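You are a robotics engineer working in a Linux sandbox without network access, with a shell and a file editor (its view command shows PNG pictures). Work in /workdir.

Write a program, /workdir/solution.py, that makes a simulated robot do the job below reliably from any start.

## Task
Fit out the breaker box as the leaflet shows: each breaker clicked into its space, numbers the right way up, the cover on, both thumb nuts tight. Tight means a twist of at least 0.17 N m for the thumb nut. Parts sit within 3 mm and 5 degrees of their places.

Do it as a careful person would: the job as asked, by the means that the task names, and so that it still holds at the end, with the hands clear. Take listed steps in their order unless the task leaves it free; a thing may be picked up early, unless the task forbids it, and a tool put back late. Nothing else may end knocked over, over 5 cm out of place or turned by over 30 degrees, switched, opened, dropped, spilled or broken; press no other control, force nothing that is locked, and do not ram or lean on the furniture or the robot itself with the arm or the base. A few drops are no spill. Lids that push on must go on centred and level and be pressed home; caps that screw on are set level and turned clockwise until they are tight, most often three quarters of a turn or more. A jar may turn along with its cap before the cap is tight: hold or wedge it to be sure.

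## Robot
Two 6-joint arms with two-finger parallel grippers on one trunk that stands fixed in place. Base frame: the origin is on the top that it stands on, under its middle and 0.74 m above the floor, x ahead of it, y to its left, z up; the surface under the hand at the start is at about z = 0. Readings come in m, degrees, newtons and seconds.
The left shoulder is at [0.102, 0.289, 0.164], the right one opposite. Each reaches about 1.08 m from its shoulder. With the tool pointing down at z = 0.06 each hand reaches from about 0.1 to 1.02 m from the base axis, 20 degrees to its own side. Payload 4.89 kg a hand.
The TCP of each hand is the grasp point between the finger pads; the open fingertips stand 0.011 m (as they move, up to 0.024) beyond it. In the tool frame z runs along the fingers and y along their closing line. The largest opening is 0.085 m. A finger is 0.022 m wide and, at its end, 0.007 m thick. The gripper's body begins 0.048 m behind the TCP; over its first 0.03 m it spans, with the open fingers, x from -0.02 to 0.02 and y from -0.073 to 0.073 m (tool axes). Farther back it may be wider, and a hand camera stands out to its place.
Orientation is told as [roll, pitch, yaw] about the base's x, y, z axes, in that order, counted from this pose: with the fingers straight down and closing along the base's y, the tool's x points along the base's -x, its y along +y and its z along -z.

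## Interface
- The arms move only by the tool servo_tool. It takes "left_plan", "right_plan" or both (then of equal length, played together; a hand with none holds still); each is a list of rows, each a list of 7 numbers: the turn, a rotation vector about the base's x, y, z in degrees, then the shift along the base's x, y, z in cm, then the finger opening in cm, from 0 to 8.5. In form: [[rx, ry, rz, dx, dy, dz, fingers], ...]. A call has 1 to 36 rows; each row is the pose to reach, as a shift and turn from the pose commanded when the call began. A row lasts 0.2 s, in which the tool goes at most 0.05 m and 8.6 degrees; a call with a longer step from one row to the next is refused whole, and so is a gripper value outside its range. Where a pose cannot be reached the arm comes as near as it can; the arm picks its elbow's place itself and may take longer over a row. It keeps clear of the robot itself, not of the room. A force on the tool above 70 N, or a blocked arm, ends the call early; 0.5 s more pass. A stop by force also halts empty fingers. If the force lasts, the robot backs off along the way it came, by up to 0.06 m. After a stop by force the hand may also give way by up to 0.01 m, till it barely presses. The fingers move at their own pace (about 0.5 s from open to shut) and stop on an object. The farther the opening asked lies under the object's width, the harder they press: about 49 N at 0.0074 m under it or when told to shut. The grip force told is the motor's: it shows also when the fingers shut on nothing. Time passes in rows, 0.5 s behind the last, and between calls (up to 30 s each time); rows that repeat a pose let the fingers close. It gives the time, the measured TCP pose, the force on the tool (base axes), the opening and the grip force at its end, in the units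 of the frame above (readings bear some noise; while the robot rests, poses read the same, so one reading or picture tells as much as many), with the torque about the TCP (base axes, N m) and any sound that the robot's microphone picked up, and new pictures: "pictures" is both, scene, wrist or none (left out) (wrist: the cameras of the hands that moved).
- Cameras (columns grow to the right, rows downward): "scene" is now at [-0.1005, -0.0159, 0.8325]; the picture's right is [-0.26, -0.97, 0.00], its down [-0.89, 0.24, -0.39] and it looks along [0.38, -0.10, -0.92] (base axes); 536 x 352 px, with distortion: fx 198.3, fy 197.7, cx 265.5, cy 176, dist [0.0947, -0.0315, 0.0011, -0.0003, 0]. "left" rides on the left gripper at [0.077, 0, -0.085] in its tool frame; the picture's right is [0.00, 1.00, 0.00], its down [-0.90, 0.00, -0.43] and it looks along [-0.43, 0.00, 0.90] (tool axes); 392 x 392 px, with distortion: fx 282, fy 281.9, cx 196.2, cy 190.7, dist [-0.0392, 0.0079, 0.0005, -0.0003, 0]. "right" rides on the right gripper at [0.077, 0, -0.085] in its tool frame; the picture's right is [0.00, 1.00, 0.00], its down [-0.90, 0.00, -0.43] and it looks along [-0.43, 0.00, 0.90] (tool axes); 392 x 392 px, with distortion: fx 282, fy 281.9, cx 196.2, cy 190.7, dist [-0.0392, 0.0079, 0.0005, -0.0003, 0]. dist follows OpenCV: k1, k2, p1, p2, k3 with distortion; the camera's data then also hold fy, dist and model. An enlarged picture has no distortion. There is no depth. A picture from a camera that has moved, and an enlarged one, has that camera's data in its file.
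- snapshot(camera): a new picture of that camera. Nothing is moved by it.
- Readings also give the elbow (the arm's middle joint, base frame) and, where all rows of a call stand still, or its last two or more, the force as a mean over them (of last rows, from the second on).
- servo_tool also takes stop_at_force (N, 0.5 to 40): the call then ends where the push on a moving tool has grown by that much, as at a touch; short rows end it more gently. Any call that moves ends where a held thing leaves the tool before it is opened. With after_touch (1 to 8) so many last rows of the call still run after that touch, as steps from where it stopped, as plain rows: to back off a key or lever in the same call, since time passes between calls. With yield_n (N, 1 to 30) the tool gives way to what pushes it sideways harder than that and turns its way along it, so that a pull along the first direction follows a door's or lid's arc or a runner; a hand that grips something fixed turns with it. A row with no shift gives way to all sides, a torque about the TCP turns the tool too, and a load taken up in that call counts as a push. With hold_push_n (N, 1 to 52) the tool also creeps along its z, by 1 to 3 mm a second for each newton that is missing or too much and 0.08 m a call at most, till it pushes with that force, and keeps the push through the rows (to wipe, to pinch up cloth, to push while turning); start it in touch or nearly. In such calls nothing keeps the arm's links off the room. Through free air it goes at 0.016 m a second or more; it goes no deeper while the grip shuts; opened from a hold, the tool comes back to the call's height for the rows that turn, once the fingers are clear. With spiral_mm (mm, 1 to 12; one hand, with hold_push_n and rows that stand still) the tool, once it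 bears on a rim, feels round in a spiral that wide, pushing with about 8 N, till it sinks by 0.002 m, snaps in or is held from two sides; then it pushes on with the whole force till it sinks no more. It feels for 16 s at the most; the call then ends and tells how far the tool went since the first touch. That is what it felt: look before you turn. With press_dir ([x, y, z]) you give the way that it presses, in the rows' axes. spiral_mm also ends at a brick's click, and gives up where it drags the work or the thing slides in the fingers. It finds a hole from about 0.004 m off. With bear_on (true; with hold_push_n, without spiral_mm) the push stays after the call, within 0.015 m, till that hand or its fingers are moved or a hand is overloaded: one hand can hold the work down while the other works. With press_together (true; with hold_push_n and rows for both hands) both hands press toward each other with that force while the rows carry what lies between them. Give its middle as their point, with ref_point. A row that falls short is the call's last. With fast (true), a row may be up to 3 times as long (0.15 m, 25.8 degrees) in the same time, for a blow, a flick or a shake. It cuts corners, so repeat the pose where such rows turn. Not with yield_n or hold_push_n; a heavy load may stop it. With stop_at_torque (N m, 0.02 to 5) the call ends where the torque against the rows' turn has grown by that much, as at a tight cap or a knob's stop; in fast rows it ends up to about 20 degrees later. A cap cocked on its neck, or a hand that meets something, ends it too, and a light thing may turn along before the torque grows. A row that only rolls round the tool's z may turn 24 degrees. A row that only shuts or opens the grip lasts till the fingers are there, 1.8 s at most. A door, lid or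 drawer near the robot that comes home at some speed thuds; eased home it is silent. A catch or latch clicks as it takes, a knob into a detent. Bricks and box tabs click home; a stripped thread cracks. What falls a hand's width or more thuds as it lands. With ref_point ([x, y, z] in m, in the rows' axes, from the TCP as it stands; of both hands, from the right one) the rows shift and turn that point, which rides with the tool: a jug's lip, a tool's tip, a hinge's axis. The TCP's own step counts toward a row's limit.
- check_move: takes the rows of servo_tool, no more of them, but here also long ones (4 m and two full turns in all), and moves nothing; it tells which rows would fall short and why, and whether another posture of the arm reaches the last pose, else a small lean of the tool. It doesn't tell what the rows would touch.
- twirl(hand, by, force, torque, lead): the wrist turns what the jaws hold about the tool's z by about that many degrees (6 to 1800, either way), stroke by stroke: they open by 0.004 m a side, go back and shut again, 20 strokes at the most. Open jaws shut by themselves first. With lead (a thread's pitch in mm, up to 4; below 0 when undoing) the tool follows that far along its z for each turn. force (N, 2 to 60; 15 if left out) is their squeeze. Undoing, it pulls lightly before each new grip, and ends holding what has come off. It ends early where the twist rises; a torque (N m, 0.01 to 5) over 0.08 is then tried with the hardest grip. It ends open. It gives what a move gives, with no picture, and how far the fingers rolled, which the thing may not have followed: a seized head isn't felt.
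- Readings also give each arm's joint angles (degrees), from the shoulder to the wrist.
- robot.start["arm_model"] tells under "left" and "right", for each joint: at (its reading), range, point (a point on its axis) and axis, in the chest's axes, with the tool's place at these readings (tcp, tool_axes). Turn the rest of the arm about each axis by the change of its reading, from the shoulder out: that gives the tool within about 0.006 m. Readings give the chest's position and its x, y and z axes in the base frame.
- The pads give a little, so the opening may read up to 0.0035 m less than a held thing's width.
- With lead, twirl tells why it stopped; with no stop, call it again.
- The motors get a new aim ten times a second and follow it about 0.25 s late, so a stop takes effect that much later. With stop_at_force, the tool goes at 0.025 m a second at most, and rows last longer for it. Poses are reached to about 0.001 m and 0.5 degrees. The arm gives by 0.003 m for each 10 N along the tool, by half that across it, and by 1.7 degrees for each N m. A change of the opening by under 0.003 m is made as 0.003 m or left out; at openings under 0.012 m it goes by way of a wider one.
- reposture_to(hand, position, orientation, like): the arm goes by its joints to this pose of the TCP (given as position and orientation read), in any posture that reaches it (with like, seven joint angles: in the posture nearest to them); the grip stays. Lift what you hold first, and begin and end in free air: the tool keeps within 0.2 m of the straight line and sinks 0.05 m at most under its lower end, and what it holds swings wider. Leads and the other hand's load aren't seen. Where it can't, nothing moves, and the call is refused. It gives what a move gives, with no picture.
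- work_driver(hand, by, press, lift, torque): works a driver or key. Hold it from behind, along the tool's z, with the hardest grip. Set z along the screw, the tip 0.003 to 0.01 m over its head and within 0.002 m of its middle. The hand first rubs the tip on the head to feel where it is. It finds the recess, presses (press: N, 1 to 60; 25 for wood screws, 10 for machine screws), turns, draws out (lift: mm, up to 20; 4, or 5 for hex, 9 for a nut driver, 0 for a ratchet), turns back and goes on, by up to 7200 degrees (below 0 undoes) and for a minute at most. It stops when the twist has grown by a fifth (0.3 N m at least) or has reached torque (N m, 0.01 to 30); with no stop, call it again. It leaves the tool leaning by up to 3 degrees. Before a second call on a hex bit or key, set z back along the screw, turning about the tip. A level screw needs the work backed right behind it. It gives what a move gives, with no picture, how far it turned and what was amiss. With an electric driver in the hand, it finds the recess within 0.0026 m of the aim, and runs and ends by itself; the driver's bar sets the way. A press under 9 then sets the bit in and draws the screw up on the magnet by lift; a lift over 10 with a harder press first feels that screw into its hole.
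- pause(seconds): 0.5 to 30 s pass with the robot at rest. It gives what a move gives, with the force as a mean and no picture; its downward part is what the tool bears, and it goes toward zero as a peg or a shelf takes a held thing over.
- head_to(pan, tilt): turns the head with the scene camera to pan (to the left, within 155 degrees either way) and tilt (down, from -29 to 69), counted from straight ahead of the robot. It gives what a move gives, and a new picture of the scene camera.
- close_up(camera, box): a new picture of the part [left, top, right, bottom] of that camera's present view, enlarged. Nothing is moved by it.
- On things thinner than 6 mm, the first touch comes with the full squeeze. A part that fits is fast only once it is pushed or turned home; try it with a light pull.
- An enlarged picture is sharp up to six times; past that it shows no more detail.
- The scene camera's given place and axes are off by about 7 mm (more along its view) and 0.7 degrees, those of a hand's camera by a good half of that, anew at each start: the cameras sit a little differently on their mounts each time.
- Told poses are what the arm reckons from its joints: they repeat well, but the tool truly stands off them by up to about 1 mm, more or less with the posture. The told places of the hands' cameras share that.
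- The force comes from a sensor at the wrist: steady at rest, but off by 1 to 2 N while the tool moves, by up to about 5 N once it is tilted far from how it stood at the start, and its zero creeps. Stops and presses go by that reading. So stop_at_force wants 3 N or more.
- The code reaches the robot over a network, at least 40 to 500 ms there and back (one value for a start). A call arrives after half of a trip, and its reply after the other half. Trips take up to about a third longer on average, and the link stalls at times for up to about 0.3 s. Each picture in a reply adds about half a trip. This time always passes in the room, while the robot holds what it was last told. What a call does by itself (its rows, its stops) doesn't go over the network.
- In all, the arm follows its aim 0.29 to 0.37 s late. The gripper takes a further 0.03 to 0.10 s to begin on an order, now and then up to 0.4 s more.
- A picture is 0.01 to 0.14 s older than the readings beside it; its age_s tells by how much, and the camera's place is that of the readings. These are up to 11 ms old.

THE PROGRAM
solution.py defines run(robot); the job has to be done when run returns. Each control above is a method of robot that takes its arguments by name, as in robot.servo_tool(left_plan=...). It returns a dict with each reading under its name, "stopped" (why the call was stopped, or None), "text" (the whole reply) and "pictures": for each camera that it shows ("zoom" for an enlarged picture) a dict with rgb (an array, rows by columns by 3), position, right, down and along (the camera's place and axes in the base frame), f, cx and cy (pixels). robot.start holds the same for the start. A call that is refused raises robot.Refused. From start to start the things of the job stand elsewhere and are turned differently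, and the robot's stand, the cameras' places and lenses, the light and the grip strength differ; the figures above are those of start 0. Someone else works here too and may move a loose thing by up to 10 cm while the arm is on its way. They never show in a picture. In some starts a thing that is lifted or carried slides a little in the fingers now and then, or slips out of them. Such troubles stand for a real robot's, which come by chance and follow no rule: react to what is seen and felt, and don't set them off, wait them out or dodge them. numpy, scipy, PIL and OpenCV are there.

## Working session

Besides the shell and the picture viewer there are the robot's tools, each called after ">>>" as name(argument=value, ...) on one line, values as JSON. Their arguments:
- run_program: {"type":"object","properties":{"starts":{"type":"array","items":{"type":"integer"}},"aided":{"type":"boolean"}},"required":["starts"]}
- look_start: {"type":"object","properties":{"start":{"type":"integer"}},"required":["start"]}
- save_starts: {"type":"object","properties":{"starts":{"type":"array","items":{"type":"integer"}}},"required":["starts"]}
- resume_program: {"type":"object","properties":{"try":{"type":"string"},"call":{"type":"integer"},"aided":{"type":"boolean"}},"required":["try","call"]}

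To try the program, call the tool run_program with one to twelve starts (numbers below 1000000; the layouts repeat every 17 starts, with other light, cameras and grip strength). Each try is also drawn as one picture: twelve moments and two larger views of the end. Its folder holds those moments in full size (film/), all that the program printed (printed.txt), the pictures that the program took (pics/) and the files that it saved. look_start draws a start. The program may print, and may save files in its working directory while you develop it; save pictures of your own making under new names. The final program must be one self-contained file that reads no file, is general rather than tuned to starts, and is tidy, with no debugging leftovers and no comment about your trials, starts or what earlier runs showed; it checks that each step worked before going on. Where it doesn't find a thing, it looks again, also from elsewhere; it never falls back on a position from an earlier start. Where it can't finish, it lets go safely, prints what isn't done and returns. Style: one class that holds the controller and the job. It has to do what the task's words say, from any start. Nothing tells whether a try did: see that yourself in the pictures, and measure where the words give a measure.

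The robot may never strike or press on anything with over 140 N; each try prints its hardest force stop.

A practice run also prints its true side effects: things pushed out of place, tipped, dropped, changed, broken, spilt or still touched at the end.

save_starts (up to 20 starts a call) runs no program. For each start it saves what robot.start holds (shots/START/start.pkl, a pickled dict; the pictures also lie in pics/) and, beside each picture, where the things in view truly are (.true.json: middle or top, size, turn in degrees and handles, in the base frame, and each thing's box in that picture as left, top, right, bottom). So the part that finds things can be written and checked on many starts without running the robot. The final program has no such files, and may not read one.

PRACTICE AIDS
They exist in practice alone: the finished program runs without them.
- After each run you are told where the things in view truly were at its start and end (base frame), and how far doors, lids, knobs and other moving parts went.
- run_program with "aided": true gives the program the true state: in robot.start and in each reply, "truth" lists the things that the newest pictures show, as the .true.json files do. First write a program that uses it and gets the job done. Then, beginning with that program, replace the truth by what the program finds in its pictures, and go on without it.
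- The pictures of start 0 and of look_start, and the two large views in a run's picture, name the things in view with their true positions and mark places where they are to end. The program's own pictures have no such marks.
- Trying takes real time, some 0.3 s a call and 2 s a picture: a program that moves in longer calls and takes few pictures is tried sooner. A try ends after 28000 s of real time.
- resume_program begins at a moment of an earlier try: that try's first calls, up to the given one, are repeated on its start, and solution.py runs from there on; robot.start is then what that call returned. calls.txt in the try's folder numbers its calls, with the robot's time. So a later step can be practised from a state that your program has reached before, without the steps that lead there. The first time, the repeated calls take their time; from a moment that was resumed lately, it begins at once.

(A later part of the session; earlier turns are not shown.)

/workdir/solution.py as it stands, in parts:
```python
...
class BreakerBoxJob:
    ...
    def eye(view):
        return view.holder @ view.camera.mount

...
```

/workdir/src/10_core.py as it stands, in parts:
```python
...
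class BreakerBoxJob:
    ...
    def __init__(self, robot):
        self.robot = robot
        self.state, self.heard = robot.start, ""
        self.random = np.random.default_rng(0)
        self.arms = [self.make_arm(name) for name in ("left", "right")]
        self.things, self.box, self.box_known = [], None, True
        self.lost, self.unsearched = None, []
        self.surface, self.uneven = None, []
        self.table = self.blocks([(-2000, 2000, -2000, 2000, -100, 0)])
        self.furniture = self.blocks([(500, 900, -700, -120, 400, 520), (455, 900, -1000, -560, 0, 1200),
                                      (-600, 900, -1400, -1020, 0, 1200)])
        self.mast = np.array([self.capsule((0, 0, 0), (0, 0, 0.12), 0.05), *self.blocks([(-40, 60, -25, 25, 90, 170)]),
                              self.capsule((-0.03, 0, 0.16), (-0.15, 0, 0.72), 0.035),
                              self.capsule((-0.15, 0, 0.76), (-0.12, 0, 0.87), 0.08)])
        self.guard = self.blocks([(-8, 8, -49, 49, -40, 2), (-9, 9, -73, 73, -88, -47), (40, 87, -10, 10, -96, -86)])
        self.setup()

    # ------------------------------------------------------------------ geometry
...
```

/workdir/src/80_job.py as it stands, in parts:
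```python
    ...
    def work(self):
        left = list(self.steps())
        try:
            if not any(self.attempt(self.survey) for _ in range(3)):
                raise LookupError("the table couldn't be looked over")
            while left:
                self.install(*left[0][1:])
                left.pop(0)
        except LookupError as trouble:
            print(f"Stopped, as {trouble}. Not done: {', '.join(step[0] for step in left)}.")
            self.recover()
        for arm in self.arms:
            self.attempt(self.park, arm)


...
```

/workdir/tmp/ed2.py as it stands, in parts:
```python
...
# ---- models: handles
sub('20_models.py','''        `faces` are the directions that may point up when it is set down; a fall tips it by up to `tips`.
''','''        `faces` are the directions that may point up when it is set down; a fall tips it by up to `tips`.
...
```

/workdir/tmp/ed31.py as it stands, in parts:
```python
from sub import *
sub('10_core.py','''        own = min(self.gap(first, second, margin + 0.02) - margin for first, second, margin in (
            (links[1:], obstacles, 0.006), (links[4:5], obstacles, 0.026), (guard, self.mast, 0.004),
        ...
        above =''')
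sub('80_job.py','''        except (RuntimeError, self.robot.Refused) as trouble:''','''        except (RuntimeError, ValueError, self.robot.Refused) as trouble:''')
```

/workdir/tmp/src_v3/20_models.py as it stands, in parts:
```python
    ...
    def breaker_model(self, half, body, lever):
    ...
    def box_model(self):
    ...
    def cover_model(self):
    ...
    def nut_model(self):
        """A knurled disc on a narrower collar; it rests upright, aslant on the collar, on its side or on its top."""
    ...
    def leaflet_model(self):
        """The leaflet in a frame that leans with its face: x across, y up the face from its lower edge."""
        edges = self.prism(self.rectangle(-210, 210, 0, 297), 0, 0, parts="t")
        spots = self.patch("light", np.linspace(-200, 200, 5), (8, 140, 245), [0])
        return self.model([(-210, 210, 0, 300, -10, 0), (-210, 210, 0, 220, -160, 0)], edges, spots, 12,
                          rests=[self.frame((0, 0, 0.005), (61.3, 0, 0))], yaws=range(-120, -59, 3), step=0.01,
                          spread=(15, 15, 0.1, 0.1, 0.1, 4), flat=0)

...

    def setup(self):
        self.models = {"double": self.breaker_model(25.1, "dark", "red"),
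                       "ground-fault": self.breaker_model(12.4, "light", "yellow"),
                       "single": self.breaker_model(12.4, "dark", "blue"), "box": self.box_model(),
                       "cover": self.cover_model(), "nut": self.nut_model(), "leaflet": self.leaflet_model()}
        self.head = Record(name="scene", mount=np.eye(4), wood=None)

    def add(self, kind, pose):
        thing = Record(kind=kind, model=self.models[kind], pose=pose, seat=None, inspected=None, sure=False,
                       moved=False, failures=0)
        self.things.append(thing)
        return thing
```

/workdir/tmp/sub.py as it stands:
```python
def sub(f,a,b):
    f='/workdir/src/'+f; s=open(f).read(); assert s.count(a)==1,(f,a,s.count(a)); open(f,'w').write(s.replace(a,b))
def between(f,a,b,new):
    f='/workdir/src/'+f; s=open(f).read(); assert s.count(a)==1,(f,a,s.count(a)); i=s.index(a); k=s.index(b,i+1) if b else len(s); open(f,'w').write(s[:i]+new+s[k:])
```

View /workdir/tmp/leaf.png

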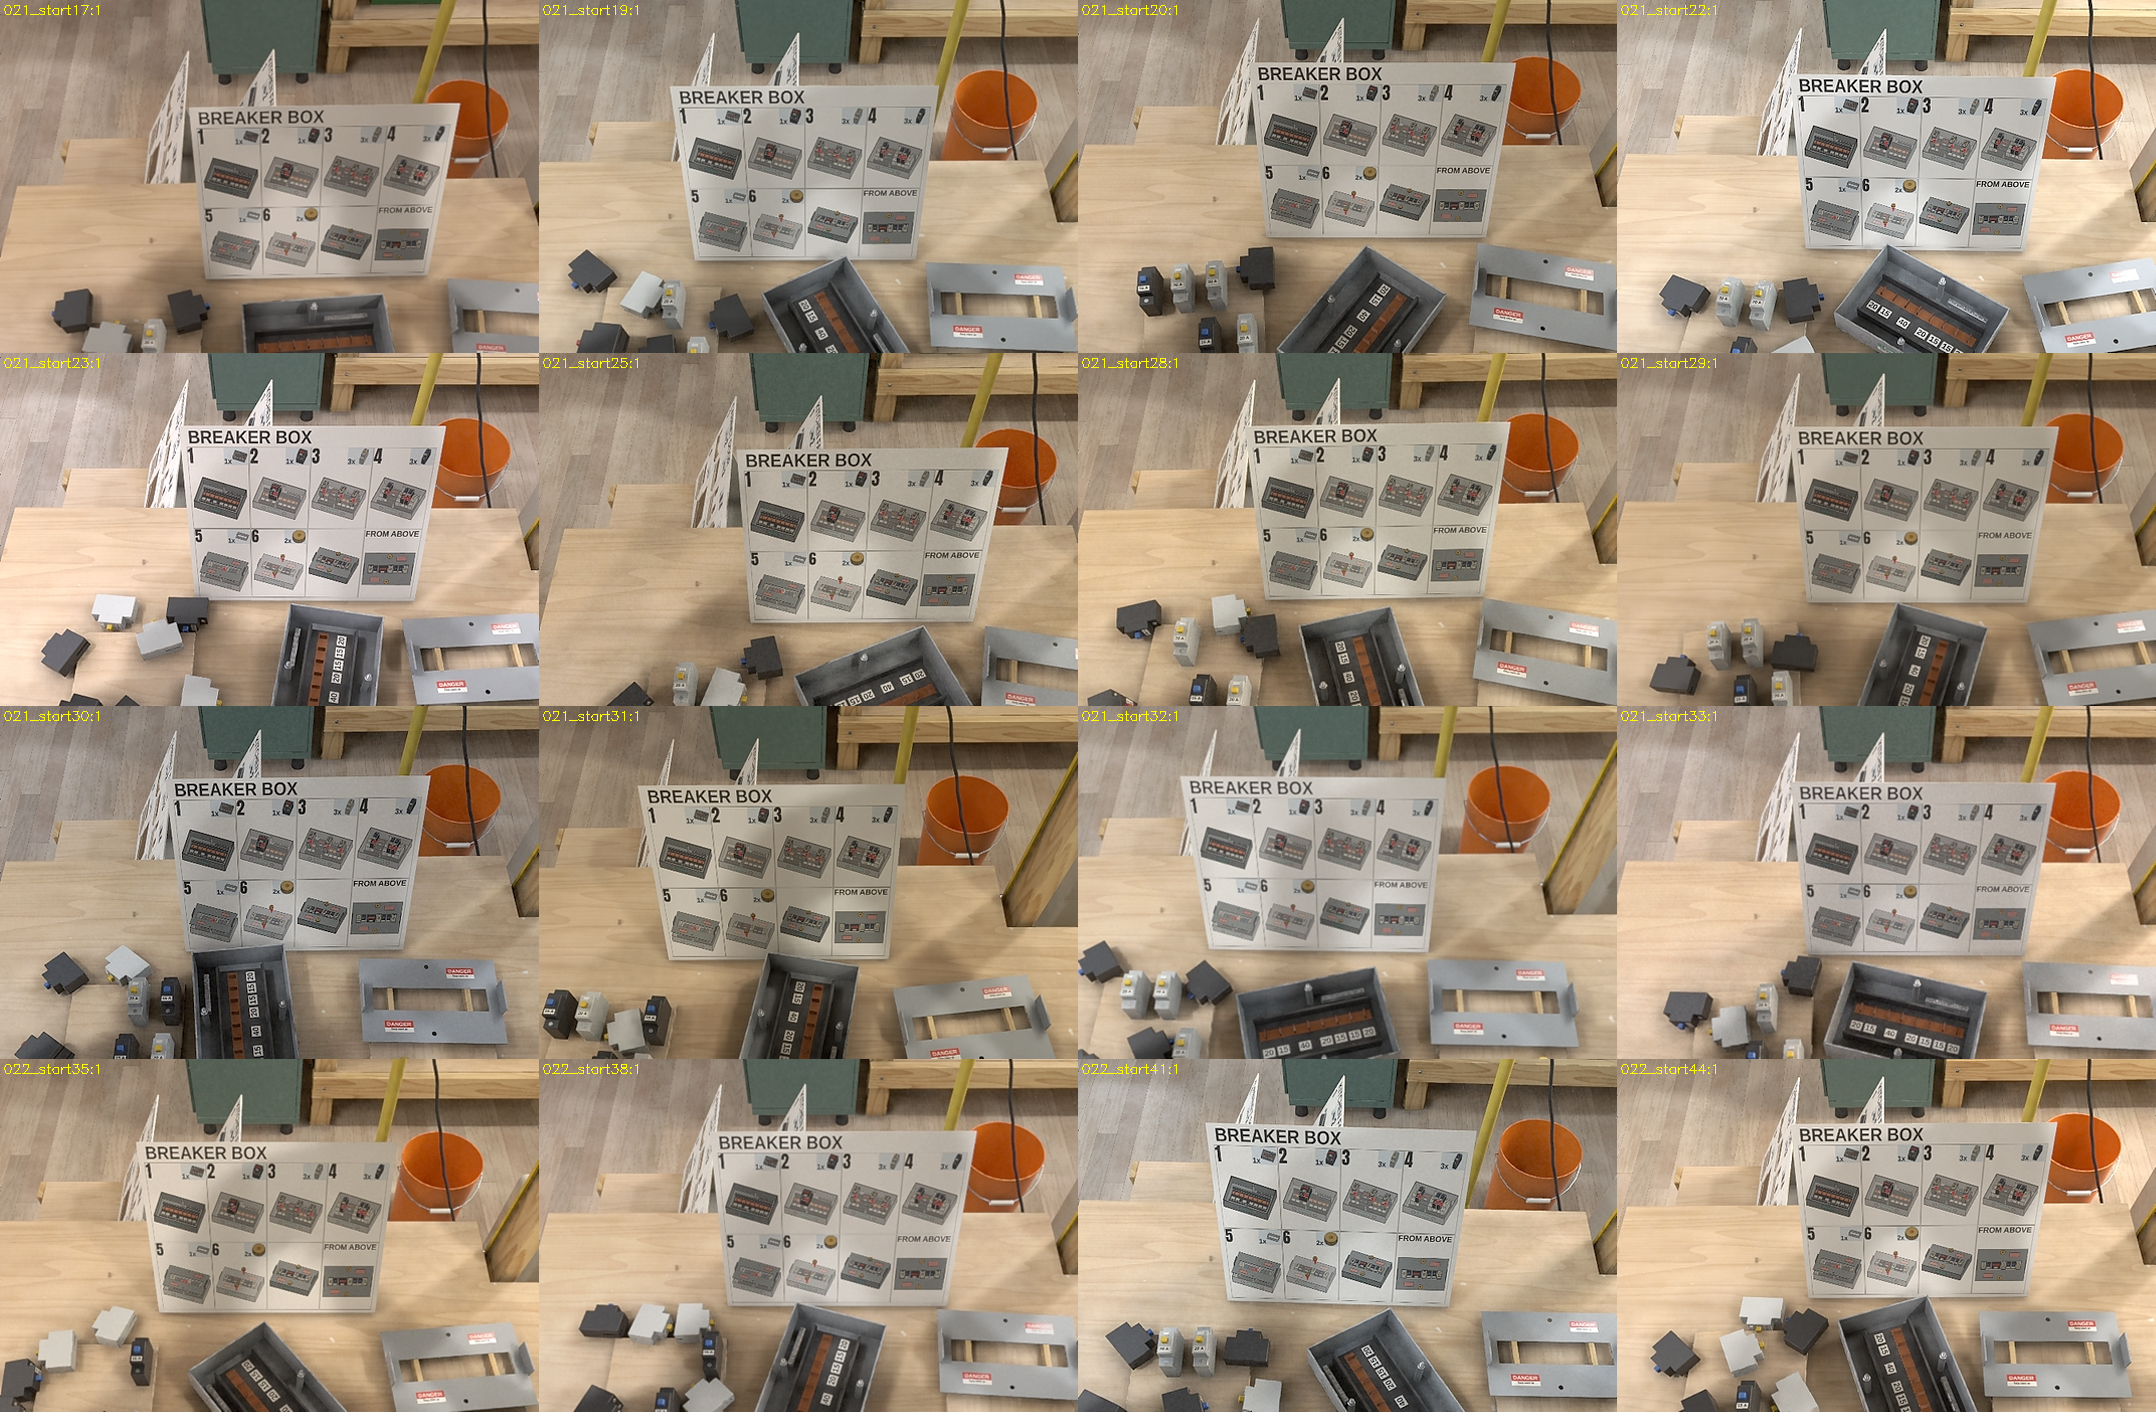

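```bash
cd /workdir/tmp; grep -n "setup" ../off.py ../hooks.py ../src/*.py; cat > ed32.py <<'EOF'
from sub import *
between('20_models.py','    def setup(self):','    def add(self','')
sub('10_core.py','''        self.setup()
''','''        self.models = {"double": self.breaker_model(25.1, "dark", "red"),
                       "ground-fault": self.breaker_model(12.4, "light", "yellow"),
                       "single": self.breaker_model(12.4, "dark", "blue"), "box": self.box_model(),
                       "cover": self.cover_model(), "nut": self.nut_model(), "leaflet": self.leaflet_model()}
''')
sub('10_core.py','''        self.things, self.box, self.box_known = [], None, True
''','''        self.head = Record(name="scene", mount=np.eye(4), wood=None, pose=None)
        self.things, self.box, self.box_known = [], None, True
''')
sub('80_job.py','''                left.pop(0)
        except''','''                left.pop(0)
            print("Done: the breakers have clicked in, the cover is on and both nuts are tight.")
        except''')
EOF
python ed32.py; cd ..; python build.py; awk 'length>120{print FILENAME": "FNR": "length}' solution.py; python -m pyflakes solution.py 2>&1 | head; PYTHONPATH=$PYTHONPATH:/workdir/tmp OMP_NUM_THREADS=1 timeout 200 python tmp/e_plan.py runs/021_start20; rm -rf tmp/src_v4; cp -r src tmp/src_v4
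```

```text
../src/10_core.py:47:        self.setup()
../src/20_models.py:159:    def setup(self):
1809 lines
python3.13: No module named pyflakes
021_start20 Ld(w44 43>52@520,360)r5s[6s] Ld* Lg* Lg* Lg* Ls* Ls* Ls(w44 68>23@520,360) Ls* Rc* Rn* Ln*[9s]
```

>>> run_program(starts=[200,201,202,203,204,205,206,207,208,209,210,211], aided=false)

```text
start 200: the program ran to its end; ended at 1067 s after 344 calls; force stops 0; side effects: none; picture: runs/023_start200/film.png
truly, at the start (base frame, m): breaker box middle [0.313, 0.043, 0.034], turned 5.0 degrees; slotted steel cover middle [0.343, -0.291, 0.036], turned -91.0 degrees; ground-fault breaker middle [0.23, 0.18, 0.044], turned -90.0 degrees; single breaker middle [0.403, 0.387, 0.018], turned 43.0 degrees; ground-fault breaker middle [0.417, 0.271, 0.018], turned 0.0 degrees; single breaker middle [0.34, 0.174, 0.044], turned -90.0 degrees; single breaker middle [0.23, 0.242, 0.044], turned -90.0 degrees; ground-fault breaker middle [0.34, 0.231, 0.044], turned -90.0 degrees; thumb nut middle [0.123, -0.221, 0.008], turned -31.0 degrees; thumb nut middle [0.221, -0.232, 0.017], turned -8.0 degrees; leaflet middle [0.56, -0.05, 0.133], turned -90.0 degrees; breaker board middle [0.285, 0.26, 0.005], turned -90.0 degrees; cover board middle [0.313, -0.29, 0.012], turned -91.0 degrees
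truly, at the end (base frame, m): breaker box middle [0.312, 0.043, 0.034], turned 5.0 degrees; slotted steel cover middle [0.312, 0.043, 0.07], turned 5.0 degrees; ground-fault breaker middle [0.325, 0.044, 0.046], turned 5.0 degrees; single breaker middle [0.376, 0.049, 0.046], turned 6.0 degrees; double breaker middle [0.287, 0.041, 0.046], turned 6.0 degrees; ground-fault breaker middle [0.401, 0.052, 0.046], turned 5.0 degrees; single breaker middle [0.35, 0.047, 0.046], turned 5.0 degrees; single breaker middle [0.249, 0.037, 0.046], turned 5.0 degrees; ground-fault breaker middle [0.224, 0.035, 0.046], turned 6.0 degrees; thumb nut middle [0.319, -0.024, 0.067], turned -11.0 degrees; thumb nut middle [0.306, 0.111, 0.067], turned -15.0 degrees
Done: the breakers have clicked in, the cover is on and both nuts are tight.

start 201: the program ran to its end; ended at 1014 s after 352 calls; force stops 0; side effects: none; picture: runs/023_start201/film.png
truly, at the start (base frame, m): breaker box middle [0.308, 0.008, 0.034], turned 169.0 degrees; slotted steel cover middle [0.316, -0.293, 0.036], turned -83.0 degrees; ground-fault breaker middle [0.21, 0.271, 0.044], turned -94.0 degrees; single breaker middle [0.332, 0.428, 0.044], turned -94.0 degrees; double breaker middle [0.205, 0.424, 0.034], turned 55.0 degrees; ground-fault breaker middle [0.328, 0.372, 0.044], turned -94.0 degrees; single breaker middle [0.319, 0.257, 0.044], turned -94.0 degrees; single breaker middle [0.215, 0.333, 0.044], turned -94.0 degrees; ground-fault breaker middle [0.3, 0.316, 0.021], turned 129.0 degrees; thumb nut middle [0.113, -0.18, 0.008], turned 154.0 degrees; thumb nut middle [0.018, -0.206, 0.008], turned 38.0 degrees; leaflet middle [0.56, 0.05, 0.133], turned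 -90.0 degrees; cover board middle [0.286, -0.296, 0.012], turned -83.0 degrees
truly, at the end (base frame, m): breaker box middle [0.306, 0.009, 0.034], turned 169.0 degrees; slotted steel cover middle [0.306, 0.009, 0.07], turned 168.0 degrees; ground-fault breaker middle [0.294, 0.011, 0.046], turned 168.0 degrees; single breaker middle [0.269, 0.016, 0.046], turned 169.0 degrees; double breaker middle [0.331, 0.004, 0.046], turned 169.0 degrees; ground-fault breaker middle [0.393, -0.009, 0.046], turned 169.0 degrees; single breaker middle [0.368, -0.004, 0.046], turned 169.0 degrees; single breaker middle [0.244, 0.021, 0.046], turned 169.0 degrees; ground-fault breaker middle [0.219, 0.026, 0.046], turned 169.0 degrees; thumb nut middle [0.293, -0.058, 0.067], turned 159.0 degrees; thumb nut middle [0.32, 0.075, 0.067], turned 119.0 degrees
Done: the breakers have clicked in, the cover is on and both nuts are tight.

start 202: the program ran to its end; ended at 1057 s after 359 calls; force stops 0; side effects: none; picture: runs/023_start202/film.png
truly, at the start (base frame, m): breaker box middle [0.278, 0.049, 0.034], turned -77.0 degrees; slotted steel cover middle [0.333, -0.274, 0.036], turned -92.0 degrees; ground-fault breaker middle [0.232, 0.265, 0.044], turned -91.0 degrees; single breaker middle [0.417, 0.464, 0.018], turned 35.0 degrees; ground-fault breaker middle [0.345, 0.371, 0.044], turned -91.0 degrees; single breaker middle [0.367, 0.257, 0.021], turned 158.0 degrees; single breaker middle [0.245, 0.326, 0.021], turned -2.0 degrees; ground-fault breaker middle [0.343, 0.313, 0.044], turned -91.0 degrees; thumb nut middle [0.15, -0.188, 0.008], turned 109.0 degrees; thumb nut middle [0.215, -0.333, 0.017], turned -120.0 degrees;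 breaker board middle [0.289, 0.344, 0.005], turned -91.0 degrees; cover board middle [0.303, -0.274, 0.012], turned -92.0 degrees; work light cord middle [0.819, -0.336, 0.052]; leaflet middle [0.551, 0.051, 0.133], turned -91.0 degrees
truly, at the end (base frame, m): breaker box middle [0.277, 0.049, 0.034], turned -77.0 degrees; slotted steel cover middle [0.276, 0.049, 0.07], turned -78.0 degrees; ground-fault breaker middle [0.296, -0.038, 0.046], turned -77.0 degrees; single breaker middle [0.285, 0.012, 0.046], turned -78.0 degrees; double breaker middle [0.271, 0.074, 0.046], turned -77.0 degrees; ground-fault breaker middle [0.279, 0.037, 0.046], turned -77.0 degrees; single breaker middle [0.29, -0.013, 0.046], turned -77.0 degrees; single breaker middle [0.263, 0.111, 0.046], turned -78.0 degrees; ground-fault breaker middle [0.257, 0.136, 0.046], turned -78.0 degrees; thumb nut middle [0.343, 0.064, 0.067], turned 100.0 degrees; thumb nut middle [0.21, 0.034, 0.067], turned -84.0 degrees
Done: the breakers have clicked in, the cover is on and both nuts are tight.

start 203: the program ran to its end; ended at 1318 s after 457 calls; force stops 0; side effects: none; picture: runs/023_start203/film.png
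truly, at the start (base frame, m): breaker box middle [0.304, -0.029, 0.034], turned -105.0 degrees; slotted steel cover middle [0.347, -0.369, 0.036], turned -92.0 degrees; ground-fault breaker middle [0.225, 0.163, 0.044], turned -88.0 degrees; single breaker middle [0.332, 0.367, 0.019], turned 92.0 degrees; double breaker middle [0.149, 0.295, 0.03], turned -178.0 degrees; ground-fault breaker middle [0.295, 0.286, 0.021], turned 144.0 degrees; single breaker middle [0.41, 0.17, 0.018], turned 2.0 degrees; single breaker middle [0.222, 0.225, 0.044], turned -88.0 degrees; ground-fault breaker middle [0.333, 0.218, 0.044], turned -88.0 degrees; thumb nut middle [0.147, -0.319, 0.008], turned -102.0 degrees; leaflet middle [0.56, -0.05, 0.133], turned -90.0 degrees; breaker board middle [0.277, 0.245, 0.005], turned -88.0 degrees; cover board middle [0.317, -0.368, 0.012], turned -92.0 degrees
truly, at the end (base frame, m): breaker box middle [0.304, -0.029, 0.034], turned -105.0 degrees; slotted steel cover middle [0.303, -0.029, 0.07], turned -105.0 degrees; ground-fault breaker middle [0.301, -0.041, 0.046], turned -105.0 degrees; single breaker middle [0.288, -0.09, 0.046], turned -105.0 degrees; double breaker middle [0.31, -0.004, 0.046], turned -105.0 degrees; ground-fault breaker middle [0.281, -0.115, 0.046], turned -105.0 degrees; single breaker middle [0.294, -0.066, 0.046], turned -105.0 degrees; single breaker middle [0.32, 0.032, 0.046], turned -105.0 degrees; ground-fault breaker middle [0.326, 0.057, 0.046], turned -105.0 degrees; thumb nut middle [0.238, -0.012, 0.067], turned 151.0 degrees; thumb nut middle [0.37, -0.046, 0.067], turned -61.0 degrees
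Trouble: the right arm doesn't reach the nut that way.
Trouble: the right arm doesn't reach the nut that way.
Trouble: the right arm fell short of its aim.
Done: the breakers have clicked in, the cover is on and both nuts are tight.

start 204: the program ran to its end; ended at 1533 s after 624 calls; force stops 0; side effects: none; picture: runs/023_start204/film.png
truly, at the start (base frame, m): breaker box middle [0.256, -0.09, 0.034], turned -87.0 degrees; slotted steel cover middle [0.298, -0.455, 0.036], turned -95.0 degrees; ground-fault breaker middle [0.156, 0.144, 0.044], turned -93.0 degrees; single breaker middle [0.343, 0.349, 0.017], turned 55.0 degrees; double breaker middle [0.156, 0.287, 0.034], turned 166.0 degrees; ground-fault breaker middle [0.285, 0.269, 0.021], turned 39.0 degrees; single breaker middle [0.341, 0.132, 0.018], turned -3.0 degrees; single breaker middle [0.132, 0.212, 0.021], turned 140.0 degrees; ground-fault breaker middle [0.269, 0.189, 0.044], turned -93.0 degrees; thumb nut middle [0.122, -0.283, 0.008], turned 161.0 degrees; leaflet middle [0.51, -0.1, 0.133], turned -90.0 degrees
truly, at the end (base frame, m): breaker box middle [0.255, -0.089, 0.034], turned -87.0 degrees; slotted steel cover middle [0.255, -0.088, 0.07], turned -86.0 degrees; ground-fault breaker middle [0.256, -0.101, 0.046], turned -86.0 degrees; single breaker middle [0.259, -0.152, 0.046], turned -86.0 degrees; double breaker middle [0.254, -0.063, 0.046], turned -86.0 degrees; ground-fault breaker middle [0.261, -0.177, 0.046], turned -86.0 degrees; single breaker middle [0.258, -0.127, 0.046], turned -86.0 degrees; single breaker middle [0.252, -0.025, 0.046], turned -86.0 degrees; ground-fault breaker middle [0.25, 0.0, 0.046], turned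 -86.0 degrees; thumb nut middle [0.323, -0.084, 0.067], turned -169.0 degrees; thumb nut middle [0.188, -0.093, 0.067], turned -177.0 degrees
Trouble: the double has been moved.
Trouble: the ground-fault has slipped out.
Trouble: the single doesn't go into its place.
Trouble: the left arm doesn't reach the nut that way.
Trouble: the left arm doesn't reach the nut that way.
Trouble: the left arm fell short of its aim.
Trouble: the left arm doesn't reach the nut that way.
Done: the breakers have clicked in, the cover is on and both nuts are tight.

start 205: the program ran to its end; ended at 1613 s after 669 calls; force stops 0; side effects: none; picture: runs/023_start205/film.png
truly, at the start (base frame, m): breaker box middle [0.262, -0.005, 0.034], turned 38.0 degrees; slotted steel cover middle [0.334, -0.343, 0.036], turned -85.0 degrees; ground-fault breaker middle [0.199, 0.206, 0.021], turned -108.0 degrees; single breaker middle [0.309, 0.437, 0.018], turned 95.0 degrees; double breaker middle [0.223, 0.441, 0.026], turned 90.0 degrees; ground-fault breaker middle [0.366, 0.389, 0.021], turned 84.0 degrees; single breaker middle [0.34, 0.224, 0.044], turned -90.0 degrees; single breaker middle [0.207, 0.291, 0.021], turned 120.0 degrees; ground-fault breaker middle [0.427, 0.296, 0.017], turned 0.0 degrees; thumb nut middle [0.022, -0.204, 0.008], turned 52.0 degrees; thumb nut middle [0.2, -0.424, 0.017], turned 146.0 degrees; leaflet middle [0.56, 0.0, 0.133], turned -90.0 degrees; breaker board middle [0.285, 0.31, 0.005], turned -90.0 degrees
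truly, at the end (base frame, m): breaker box middle [0.258, -0.007, 0.034], turned 37.0 degrees; slotted steel cover middle [0.257, -0.007, 0.07], turned 37.0 degrees; ground-fault breaker middle [0.268, 0.0, 0.046], turned 37.0 degrees; single breaker middle [0.288, 0.016, 0.046], turned 37.0 degrees; double breaker middle [0.237, -0.023, 0.046], turned 37.0 degrees; ground-fault breaker middle [0.329, 0.046, 0.046], turned 37.0 degrees; single breaker middle [0.207, -0.046, 0.046], turned 37.0 degrees; single breaker middle [0.308, 0.031, 0.046], turned 37.0 degrees; ground-fault breaker middle [0.187, -0.061, 0.046], turned 37.0 degrees; thumb nut middle [0.217, 0.047, 0.067], turned 94.0 degrees; thumb nut middle [0.299, -0.062, 0.067], turned -159.0 degrees
Trouble: the ground-fault has slipped out.
Trouble: the ground-fault has slipped out.
Trouble: the ground-fault can't be set down there as it sits in the fingers.
Trouble: the single doesn't go into its place.
Trouble: the single has slipped out.
Done: the breakers have clicked in, the cover is on and both nuts are tight.

start 206: the program ran to its end; ended at 1216 s after 423 calls; force stops 0; side effects: none; picture: runs/023_start206/film.png
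truly, at the start (base frame, m): breaker box middle [0.278, -0.056, 0.034], turned -153.0 degrees; slotted steel cover middle [0.342, -0.345, 0.036], turned -92.0 degrees; ground-fault breaker middle [0.23, 0.18, 0.044], turned -90.0 degrees; single breaker middle [0.413, 0.404, 0.012], turned -73.0 degrees; double breaker middle [0.255, 0.348, 0.034], turned 90.0 degrees; ground-fault breaker middle [0.362, 0.281, 0.021], turned -72.0 degrees; single breaker middle [0.316, 0.138, 0.019], turned -90.0 degrees; single breaker middle [0.24, 0.255, 0.021], turned 106.0 degrees; ground-fault breaker middle [0.34, 0.231, 0.044], turned -90.0 degrees; thumb nut middle [0.15, -0.249, 0.008], turned 6.0 degrees; leaflet middle [0.546, 0.0, 0.133], turned -90.0 degrees; breaker board middle [0.285, 0.26, 0.005], turned -90.0 degrees
truly, at the end (base frame, m): breaker box middle [0.278, -0.056, 0.034], turned -152.0 degrees; slotted steel cover middle [0.277, -0.057, 0.07], turned -152.0 degrees; ground-fault breaker middle [0.356, -0.015, 0.046], turned -152.0 degrees; single breaker middle [0.244, -0.074, 0.046], turned -152.0 degrees; double breaker middle [0.3, -0.045, 0.046], turned -152.0 degrees; ground-fault breaker middle [0.199, -0.098, 0.046], turned -152.0 degrees; single breaker middle [0.334, -0.027, 0.046], turned -152.0 degrees; single breaker middle [0.221, -0.086, 0.046], turned -152.0 degrees; ground-fault breaker middle [0.266, -0.062, 0.046], turned -152.0 degrees; thumb nut middle [0.309, -0.117, 0.067], turned 23.0 degrees; thumb nut middle [0.246, 0.004, 0.067], turned -150.0 degrees
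Done: the breakers have clicked in, the cover is on and both nuts are tight.

start 207: the program ran to its end; ended at 1093 s after 331 calls; force stops 0; side effects: none; picture: runs/023_start207/film.png
truly, at the start (base frame, m): breaker box middle [0.264, -0.023, 0.034], turned 144.0 degrees; slotted steel cover middle [0.331, -0.344, 0.036], turned -101.0 degrees; ground-fault breaker middle [0.24, 0.171, 0.044], turned -84.0 degrees; single breaker middle [0.331, 0.348, 0.044], turned -84.0 degrees; ground-fault breaker middle [0.337, 0.291, 0.044], turned -84.0 degrees; single breaker middle [0.384, 0.172, 0.021], turned -74.0 degrees; single breaker middle [0.233, 0.232, 0.044], turned -84.0 degrees; ground-fault breaker middle [0.344, 0.234, 0.044], turned -84.0 degrees; thumb nut middle [0.211, -0.225, 0.017], turned 149.0 degrees; thumb nut middle [0.199, -0.342, 0.017], turned -32.0 degrees; leaflet middle [0.56, -0.05, 0.133], turned -90.0 degrees; cover board middle [0.302, -0.338, 0.012], turned -101.0 degrees; work light cord middle [0.819, -0.436, 0.052]; breaker board middle [0.286, 0.257, 0.005], turned -84.0 degrees
truly, at the end (base frame, m): breaker box middle [0.263, -0.022, 0.034], turned 144.0 degrees; slotted steel cover middle [0.263, -0.022, 0.07], turned 144.0 degrees; ground-fault breaker middle [0.191, 0.03, 0.046], turned 143.0 degrees; single breaker middle [0.232, 0.0, 0.046], turned 143.0 degrees; double breaker middle [0.283, -0.037, 0.046], turned 144.0 degrees; ground-fault breaker middle [0.253, -0.015, 0.046], turned 143.0 degrees; single breaker middle [0.212, 0.015, 0.046], turned 143.0 degrees; single breaker middle [0.314, -0.06, 0.046], turned 144.0 degrees; ground-fault breaker middle [0.335, -0.075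, 0.046], turned 144.0 degrees; thumb nut middle [0.223, -0.077, 0.067], turned 166.0 degrees; thumb nut middle [0.303, 0.033, 0.067], turned -61.0 degrees
Done: the breakers have clicked in, the cover is on and both nuts are tight.

start 208: the program ran to its end; ended at 1200 s after 463 calls; force stops 0; side effects: none; picture: runs/023_start208/film.png
truly, at the start (base frame, m): breaker box middle [0.294, -0.018, 0.034], turned -17.0 degrees; slotted steel cover middle [0.35, -0.355, 0.036], turned -94.0 degrees; ground-fault breaker middle [0.262, 0.184, 0.021], turned 44.0 degrees; single breaker middle [0.426, 0.385, 0.016], turned 35.0 degrees; double breaker middle [0.223, 0.352, 0.034], turned 101.0 degrees; ground-fault breaker middle [0.412, 0.291, 0.018], turned 0.0 degrees; single breaker middle [0.34, 0.174, 0.044], turned -90.0 degrees; single breaker middle [0.23, 0.242, 0.044], turned -90.0 degrees; ground-fault breaker middle [0.417, 0.214, 0.018], turned 0.0 degrees; thumb nut middle [0.153, -0.281, 0.008], turned 57.0 degrees; thumb nut middle [0.197, -0.304, 0.011], turned 21.0 degrees; leaflet middle [0.56, -0.05, 0.133], turned -90.0 degrees; breaker board middle [0.285, 0.26, 0.005], turned -90.0 degrees
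truly, at the end (base frame, m): breaker box middle [0.293, -0.017, 0.034], turned -17.0 degrees; slotted steel cover middle [0.293, -0.017, 0.07], turned -17.0 degrees; ground-fault breaker middle [0.378, -0.043, 0.046], turned -17.0 degrees; single breaker middle [0.354, -0.036, 0.046], turned -17.0 degrees; double breaker middle [0.269, -0.01, 0.046], turned -17.0 degrees; ground-fault breaker middle [0.208, 0.008, 0.046], turned -17.0 degrees; single breaker middle [0.233, 0.001, 0.046], turned -17.0 degrees; single breaker middle [0.33, -0.029, 0.046], turned -17.0 degrees; ground-fault breaker middle [0.306, -0.021, 0.046], turned -17.0 degrees; thumb nut middle [0.313, 0.048, 0.067], turned 88.0 degrees; thumb nut middle [0.274, -0.083, 0.067], turned -10.0 degrees
Done: the breakers have clicked in, the cover is on and both nuts are tight.

start 209: the program ran to its end; ended at 1331 s after 441 calls; force stops 0; side effects: none; picture: runs/023_start209/film.png
truly, at the start (base frame, m): breaker box middle [0.306, -0.058, 0.034], turned -122.0 degrees; slotted steel cover middle [0.335, -0.382, 0.036], turned -80.0 degrees; ground-fault breaker middle [0.219, 0.157, 0.021], turned -96.0 degrees; single breaker middle [0.342, 0.373, 0.018], turned 84.0 degrees; ground-fault breaker middle [0.331, 0.277, 0.044], turned -96.0 degrees; single breaker middle [0.343, 0.149, 0.021], turned -110.0 degrees; single breaker middle [0.216, 0.243, 0.044], turned -96.0 degrees; ground-fault breaker middle [0.324, 0.22, 0.044], turned -96.0 degrees; thumb nut middle [0.197, -0.31, 0.017], turned -129.0 degrees; thumb nut middle [0.09, -0.221, 0.008], turned -146.0 degrees; leaflet middle [0.56, -0.05, 0.133], turned -90.0 degrees
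truly, at the end (base frame, m): breaker box middle [0.307, -0.057, 0.034], turned -121.0 degrees; slotted steel cover middle [0.307, -0.058, 0.07], turned -121.0 degrees; ground-fault breaker middle [0.26, -0.133, 0.046], turned -121.0 degrees; single breaker middle [0.273, -0.111, 0.046], turned -121.0 degrees; double breaker middle [0.32, -0.035, 0.046], turned -121.0 degrees; ground-fault breaker middle [0.353, 0.019, 0.046], turned -121.0 degrees; single breaker middle [0.287, -0.09, 0.046], turned -121.0 degrees; single breaker middle [0.34, -0.003, 0.046], turned -121.0 degrees; ground-fault breaker middle [0.3, -0.068, 0.046], turned -121.0 degrees; thumb nut middle [0.249, -0.022, 0.067], turned -106.0 degrees; thumb nut middle [0.365, -0.093, 0.067], turned -140.0 degrees
Trouble: the left arm doesn't reach the double that way.
Trouble: the left arm doesn't reach the double that way.
Done: the breakers have clicked in, the cover is on and both nuts are tight.

start 210: the program ran to its end; ended at 1686 s after 591 calls; force stops 0; side effects: none; picture: runs/023_start210/film.png
truly, at the start (base frame, m): breaker box middle [0.287, -0.083, 0.034], turned -9.0 degrees; slotted steel cover middle [0.332, -0.356, 0.036], turned -87.0 degrees; ground-fault breaker middle [0.249, 0.133, 0.017], turned -90.0 degrees; single breaker middle [0.347, 0.394, 0.017], turned 90.0 degrees; double breaker middle [0.205, 0.339, 0.034], turned 134.0 degrees; ground-fault breaker middle [0.426, 0.31, 0.012], turned -39.0 degrees; single breaker middle [0.423, 0.17, 0.013], turned -1.0 degrees; single breaker middle [0.202, 0.256, 0.021], turned -180.0 degrees; ground-fault breaker middle [0.374, 0.219, 0.021], turned 90.0 degrees; thumb nut middle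 [0.106, -0.271, 0.008], turned 89.0 degrees; leaflet middle [0.56, -0.05, 0.133], turned -90.0 degrees; cover board middle [0.303, -0.358, 0.012], turned -87.0 degrees; breaker board middle [0.285, 0.26, 0.005], turned -90.0 degrees
truly, at the end (base frame, m): breaker box middle [0.286, -0.082, 0.034], turned -9.0 degrees; slotted steel cover middle [0.286, -0.082, 0.07], turned -9.0 degrees; ground-fault breaker middle [0.299, -0.084, 0.046], turned -9.0 degrees; single breaker middle [0.324, -0.089, 0.046], turned -9.0 degrees; double breaker middle [0.261, -0.078, 0.046], turned -9.0 degrees; ground-fault breaker middle [0.198, -0.068, 0.046], turned -9.0 degrees; single breaker middle [0.223, -0.072, 0.046], turned -9.0 degrees; single breaker middle [0.349, -0.093, 0.046], turned -9.0 degrees; ground-fault breaker middle [0.374, -0.097, 0.046], turned -9.0 degrees; thumb nut middle [0.275, -0.15, 0.067], turned 44.0 degrees; thumb nut middle [0.297, -0.015, 0.067], turned 118.0 degrees
Trouble: the ground-fault has been moved.
Trouble: the single has slipped out.
Trouble: the single has slipped out.
Done: the breakers have clicked in, the cover is on and both nuts are tight.

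start 211: the program ran to its end; ended at 1418 s after 445 calls; force stops 0; side effects: none; picture: runs/023_start211/film.png
truly, at the start (base frame, m): breaker box middle [0.266, -0.07, 0.034], turned 31.0 degrees; slotted steel cover middle [0.348, -0.375, 0.036], turned -90.0 degrees; ground-fault breaker middle [0.244, 0.146, 0.018], turned -92.0 degrees; single breaker middle [0.354, 0.375, 0.021], turned 84.0 degrees; double breaker middle [0.201, 0.407, 0.03], turned 92.0 degrees; ground-fault breaker middle [0.329, 0.303, 0.044], turned -88.0 degrees; single breaker middle [0.351, 0.174, 0.021], turned -44.0 degrees; single breaker middle [0.224, 0.264, 0.021], turned -2.0 degrees; ground-fault breaker middle [0.332, 0.245, 0.044], turned -88.0 degrees; thumb nut middle [0.159, -0.256, 0.008], turned -131.0 degrees; thumb nut middle [0.097, -0.281, 0.008], turned 133.0 degrees; leaflet middle [0.551, 0.014, 0.133], turned -90.0 degrees; breaker board middle [0.275, 0.272, 0.005], turned -88.0 degrees
truly, at the end (base frame, m): breaker box middle [0.266, -0.07, 0.034], turned 31.0 degrees; slotted steel cover middle [0.266, -0.069, 0.07], turned 31.0 degrees; ground-fault breaker middle [0.342, -0.024, 0.046], turned 31.0 degrees; single breaker middle [0.32, -0.037, 0.046], turned 30.0 degrees; double breaker middle [0.244, -0.082, 0.046], turned 31.0 degrees; ground-fault breaker middle [0.189, -0.115, 0.046], turned 31.0 degrees; single breaker middle [0.298, -0.05, 0.046], turned 31.0 degrees; single breaker middle [0.211, -0.102, 0.046], turned 30.0 degrees; ground-fault breaker middle [0.277, -0.063, 0.046], turned 31.0 degrees; thumb nut middle [0.3, -0.128, 0.067], turned -122.0 degrees; thumb nut middle [0.231, -0.011, 0.067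], turned 169.0 degrees
Trouble: the nut has slipped out.
Done: the breakers have clicked in, the cover is on and both nuts are tight.
```

```bash
cd /workdir; ls runs/023_start204 | head -20; cat runs/023_start204/printed.txt | cut -c1-400; head -5 runs/023_start204/calls.txt | cut -c1-300; grep -il "leant\|hardest" runs/023_*/*.txt; grep -h -i "twirl" runs/023_start204/calls.txt | cut -c1-300
```

```text
calls.txt
film
film.png
pics
printed.txt
solution.py
Trouble: the double has been moved.
Trouble: the ground-fault has slipped out.
Trouble: the single doesn't go into its place.
Trouble: the left arm doesn't reach the nut that way.
Trouble: the left arm doesn't reach the nut that way.
Trouble: the left arm fell short of its aim.
Trouble: the left arm doesn't reach the nut that way.
Done: the breakers have clicked in, the cover is on and both nuts are tight.
1 2.4 s servo_tool
2 4.7 s servo_tool
3 6.1 s head_to
4 11.2 s servo_tool
5 16.9 s servo_tool
537 1095.4 s twirl
538 1147.4 s twirl
539 1197.8 s twirl
540 1209.6 s twirl
617 1405.3 s twirl
618 1456.1 s twirl
619 1507.3 s twirl
620 1519.0 s twirl
```

View /workdir/runs/023_start205/film.png

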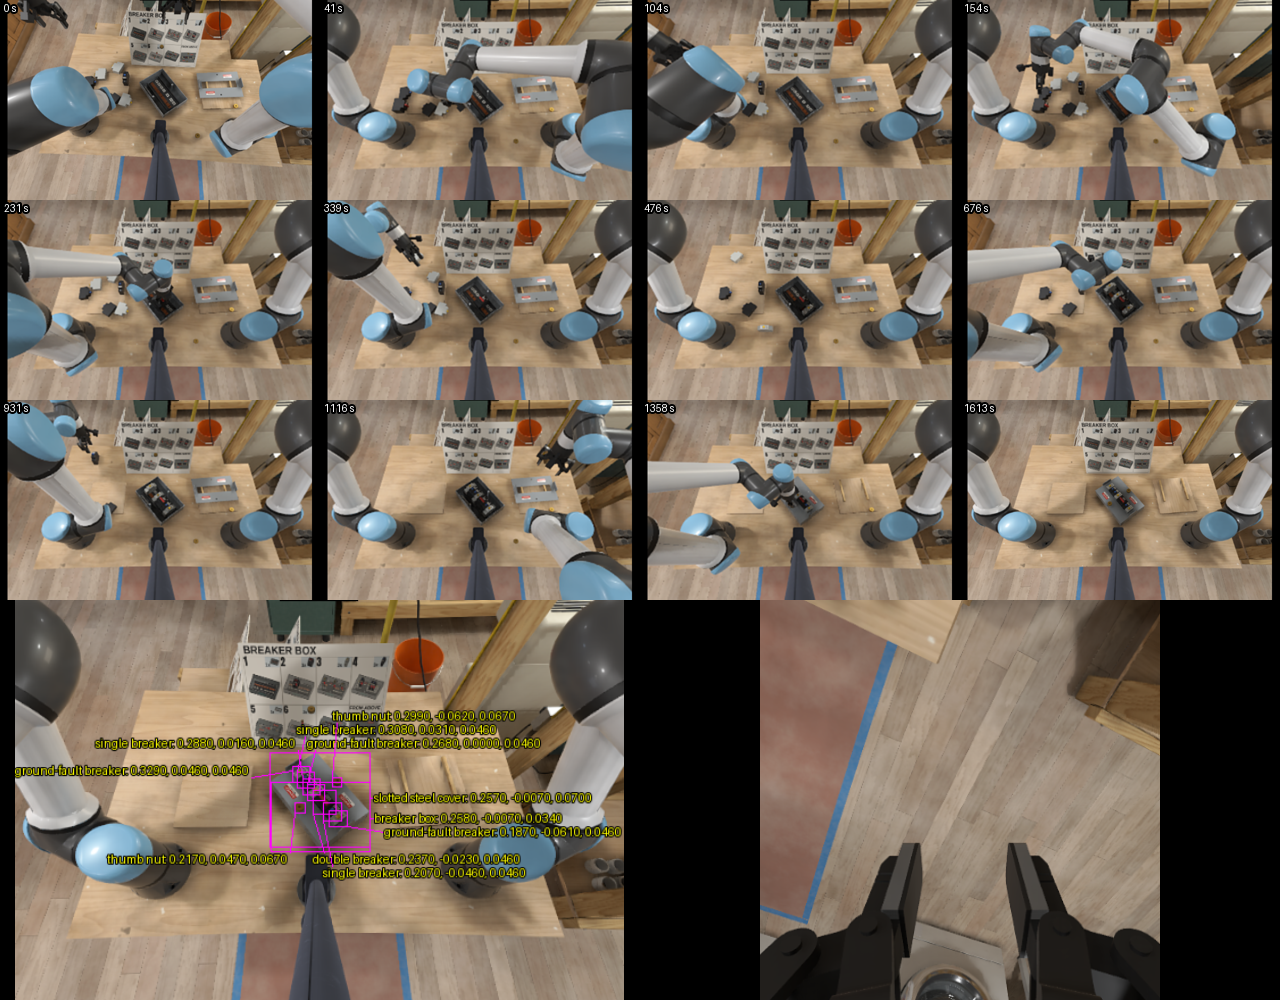

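```bash
cd /workdir; cat > tmp/chk23.py <<'EOF'
import numpy as np
# start: box(x,y,yaw), cover, then (kind,x,y,yaw) ..., nuts ; all z were 0.046 / 0.070 / 0.067
D={
200:"312 43 5|c 312 43 5|g 325 44 5|s 376 49 6|d 287 41 6|g 401 52 5|s 350 47 5|s 249 37 5|g 224 35 6|n 319 -24 0|n 306 111 0",
201:"306 9 169|c 306 9 168|g 294 11 168|s 269 16 169|d 331 4 169|g 393 -9 169|s 368 -4 169|s 244 21 169|g 219 26 169|n 293 -58 0|n 320 75 0",
202:"277 49 -77|c 276 49 -78|g 296 -38 -77|s 285 12 -78|d 271 74 -77|g 279 37 -77|s 290 -13 -77|s 263 111 -78|g 257 136 -78|n 343 64 0|n 210 34 0",
203:"304 -29 -105|c 303 -29 -105|g 301 -41 -105|s 288 -90 -105|d 310 -4 -105|g 281 -115 -105|s 294 -66 -105|s 320 32 -105|g 326 57 -105|n 238 -12 0|n 370 -46 0",
204:"255 -89 -87|c 255 -88 -86|g 256 -101 -86|s 259 -152 -86|d 254 -63 -86|g 261 -177 -86|s 258 -127 -86|s 252 -25 -86|g 250 0 -86|n 323 -84 0|n 188 -93 0",
205:"258 -7 37|c 257 -7 37|g 268 0 37|s 288 16 37|d 237 -23 37|g 329 46 37|s 207 -46 37|s 308 31 37|g 187 -61 37|n 217 47 0|n 299 -62 0",
206:"278 -56 -152|c 277 -57 -152|g 356 -15 -152|s 244 -74 -152|d 300 -45 -152|g 199 -98 -152|s 334 -27 -152|s 221 -86 -152|g 266 -62 -152|n 309 -117 0|n 246 4 0",
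207:"263 -22 144|c 263 -22 144|g 191 30 143|s 232 0 143|d 283 -37 144|g 253 -15 143|s 212 15 143|s 314 -60 144|g 335 -75 144|n 223 -77 0|n 303 33 0",
208:"293 -17 -17|c 293 -17 -17|g 378 -43 -17|s 354 -36 -17|d 269 -10 -17|g 208 8 -17|s 233 1 -17|s 330 -29 -17|g 306 -21 -17|n 313 48 0|n 274 -83 0",
209:"307 -57 -121|c 307 -58 -121|g 260 -133 -121|s 273 -111 -121|d 320 -35 -121|g 353 19 -121|s 287 -90 -121|s 340 -3 -121|g 300 -68 -121|n 249 -22 0|n 365 -93 0",
210:"286 -82 -9|c 286 -82 -9|g 299 -84 -9|s 324 -89 -9|d 261 -78 -9|g 198 -68 -9|s 223 -72 -9|s 349 -93 -9|g 374 -97 -9|n 275 -150 0|n 297 -15 0",
211:"266 -70 31|c 266 -69 31|g 342 -24 31|s 320 -37 30|d 244 -82 31|g 189 -115 31|s 298 -50 31|s 211 -102 30|g 277 -63 31|n 300 -128 0|n 231 -11 0"}
P={'c':[(0,0)],'d':[(-25.4,0)],'g':[(-88.9,0),(12.7,0),(88.9,0)],'s':[(-63.5,0),(38.1,0),(63.5,0)],'n':[(0,68),(0,-68)]}
for s,t in D.items():
    p=t.split('|'); bx,by,a=map(float,p[0].split()); c,sn=np.cos(np.radians(a)),np.sin(np.radians(a)); E=[];A=[];used=set()
    for q in p[1:]:
        k,x,y,w=q.split(); x,y=float(x)-bx,float(y)-by; l=np.array([c*x+sn*y,-sn*x+c*y]); d=np.linalg.norm(np.array(P[k])-l,axis=1)
        E.append(d.min()); used.add((k,d.argmin()))
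        if k!='n': A.append(abs((float(w)-a+180)%360-180))
    print(s,'places filled',len(used),'worst mm %.1f'%max(E),'worst deg',max(A))
EOF
python tmp/chk23.py; ls runs/023_start205/film runs/023_start205/pics | head -30; ls runs/023_start205/pics | wc -l; grep -h "twirl" runs/022_start{35,38}/log.txt | cut -c1-420 | head -12
```

```text
200 places filled 10 worst mm 1.3 worst deg 1.0
201 places filled 10 worst mm 1.3 worst deg 1.0
202 places filled 10 worst mm 1.3 worst deg 1.0
203 places filled 10 worst mm 1.0 worst deg 0.0
204 places filled 10 worst mm 1.6 worst deg 1.0
205 places filled 10 worst mm 1.0 worst deg 0.0
206 places filled 10 worst mm 1.4 worst deg 0.0
207 places filled 10 worst mm 0.8 worst deg 1.0
208 places filled 10 worst mm 1.3 worst deg 0.0
209 places filled 10 worst mm 1.4 worst deg 0.0
210 places filled 10 worst mm 1.1 worst deg 0.0
211 places filled 10 worst mm 1.1 worst deg 1.0
runs/023_start205/film:
00_0s.png
01_41s.png
02_104s.png
03_154s.png
04_231s.png
05_339s.png
06_476s.png
07_676s.png
08_931s.png
09_1116s.png
10_1358s.png
11_1613s.png

runs/023_start205/pics:
000_left.json
000_left.png
000_right.json
000_right.png
000_scene.json
000_scene.png
003_scene.json
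003_scene.png
008_zoom.json
008_zoom.png
009_zoom.json
009_zoom.png
012_zoom.json
012_zoom.png
014_zoom.json
322
      * [620 1428s] twirl left p [-0.3, 67.7, 90.0] F [0.0, -1.1, 0.5] T [0.11, 0.12, -0.07] open 35.9 ['fingers rolled: 720.0', 'strokes: 6']
      * [621 1480s] twirl left p [-0.4, 68.2, 87.4] F [0.2, -0.9, 0.2] T [0.07, 0.12, -0.08] open 35.9 ['fingers rolled: 720.0', 'strokes: 6']
      * [622 1532s] twirl left p [-0.7, 68.2, 85.6] F [0.1, -1.5, 0.2] T [0.15, 0.17, -0.07] open 35.9 ['fingers rolled: 720.0', 'strokes: 6']
      * [623 1545s] twirl left p [-0.7, 68.1, 85.6] F [0.3, -1.0, 0.5] T [0.06, 0.14, -0.05] open 35.9 ['fingers rolled: 7.0', 'strokes: 2', 'stopped: the twist at the wrist rose to the torque asked for']
      * [666 1672s] twirl right p [0.2, -68.5, 91.2] F [-0.2, 1.3, -0.3] T [-0.1, -0.13, 0.05] open 37.2 ['fingers rolled: 720.0', 'strokes: 6']
      * [667 1726s] twirl right p [-0.5, -68.3, 88.4] F [0.0, 0.9, -0.3] T [-0.1, -0.05, 0.07] open 35.9 ['fingers rolled: 720.0', 'strokes: 6']
      * [668 1780s] twirl right p [-0.9, -68.5, 86.2] F [0.2, 1.0, -0.6] T [-0.12, -0.01, 0.07] open 35.9 ['fingers rolled: 720.0', 'strokes: 6']
      * [669 1792s] twirl right p [-1.0, -68.4, 86.2] F [0.6, 1.2, -0.8] T [-0.17, -0.01, 0.07] open 35.9 ['fingers rolled: 0.0', 'strokes: 2', 'stopped: the twist at the wrist rose to the torque asked for']
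      * [460 1083s] twirl left p [-0.6, 67.7, 90.0] F [-0.8, -0.7, -0.9] T [0.06, -0.14, 0.0] open 38.0 ['fingers rolled: 720.0', 'strokes: 6']
      * [461 1135s] twirl left p [-0.6, 67.5, 87.9] F [-1.4, -0.6, 0.2] T [0.03, -0.21, -0.01] open 37.5 ['fingers rolled: 720.0', 'strokes: 6']
      * [462 1186s] twirl left p [-0.5, 67.6, 85.8] F [-0.9, -0.9, -0.1] T [0.08, -0.13, -0.01] open 37.3 ['fingers rolled: 720.0', 'strokes: 6']
      * [463 1199s] twirl left p [-0.5, 67.7, 85.6] F [-1.2, -1.1, -0.2] T [0.11, -0.19, -0.04] open 37.3 ['fingers rolled: 18.0', 'strokes: 2', 'stopped: the twist at the wrist rose to the torque asked for']
```

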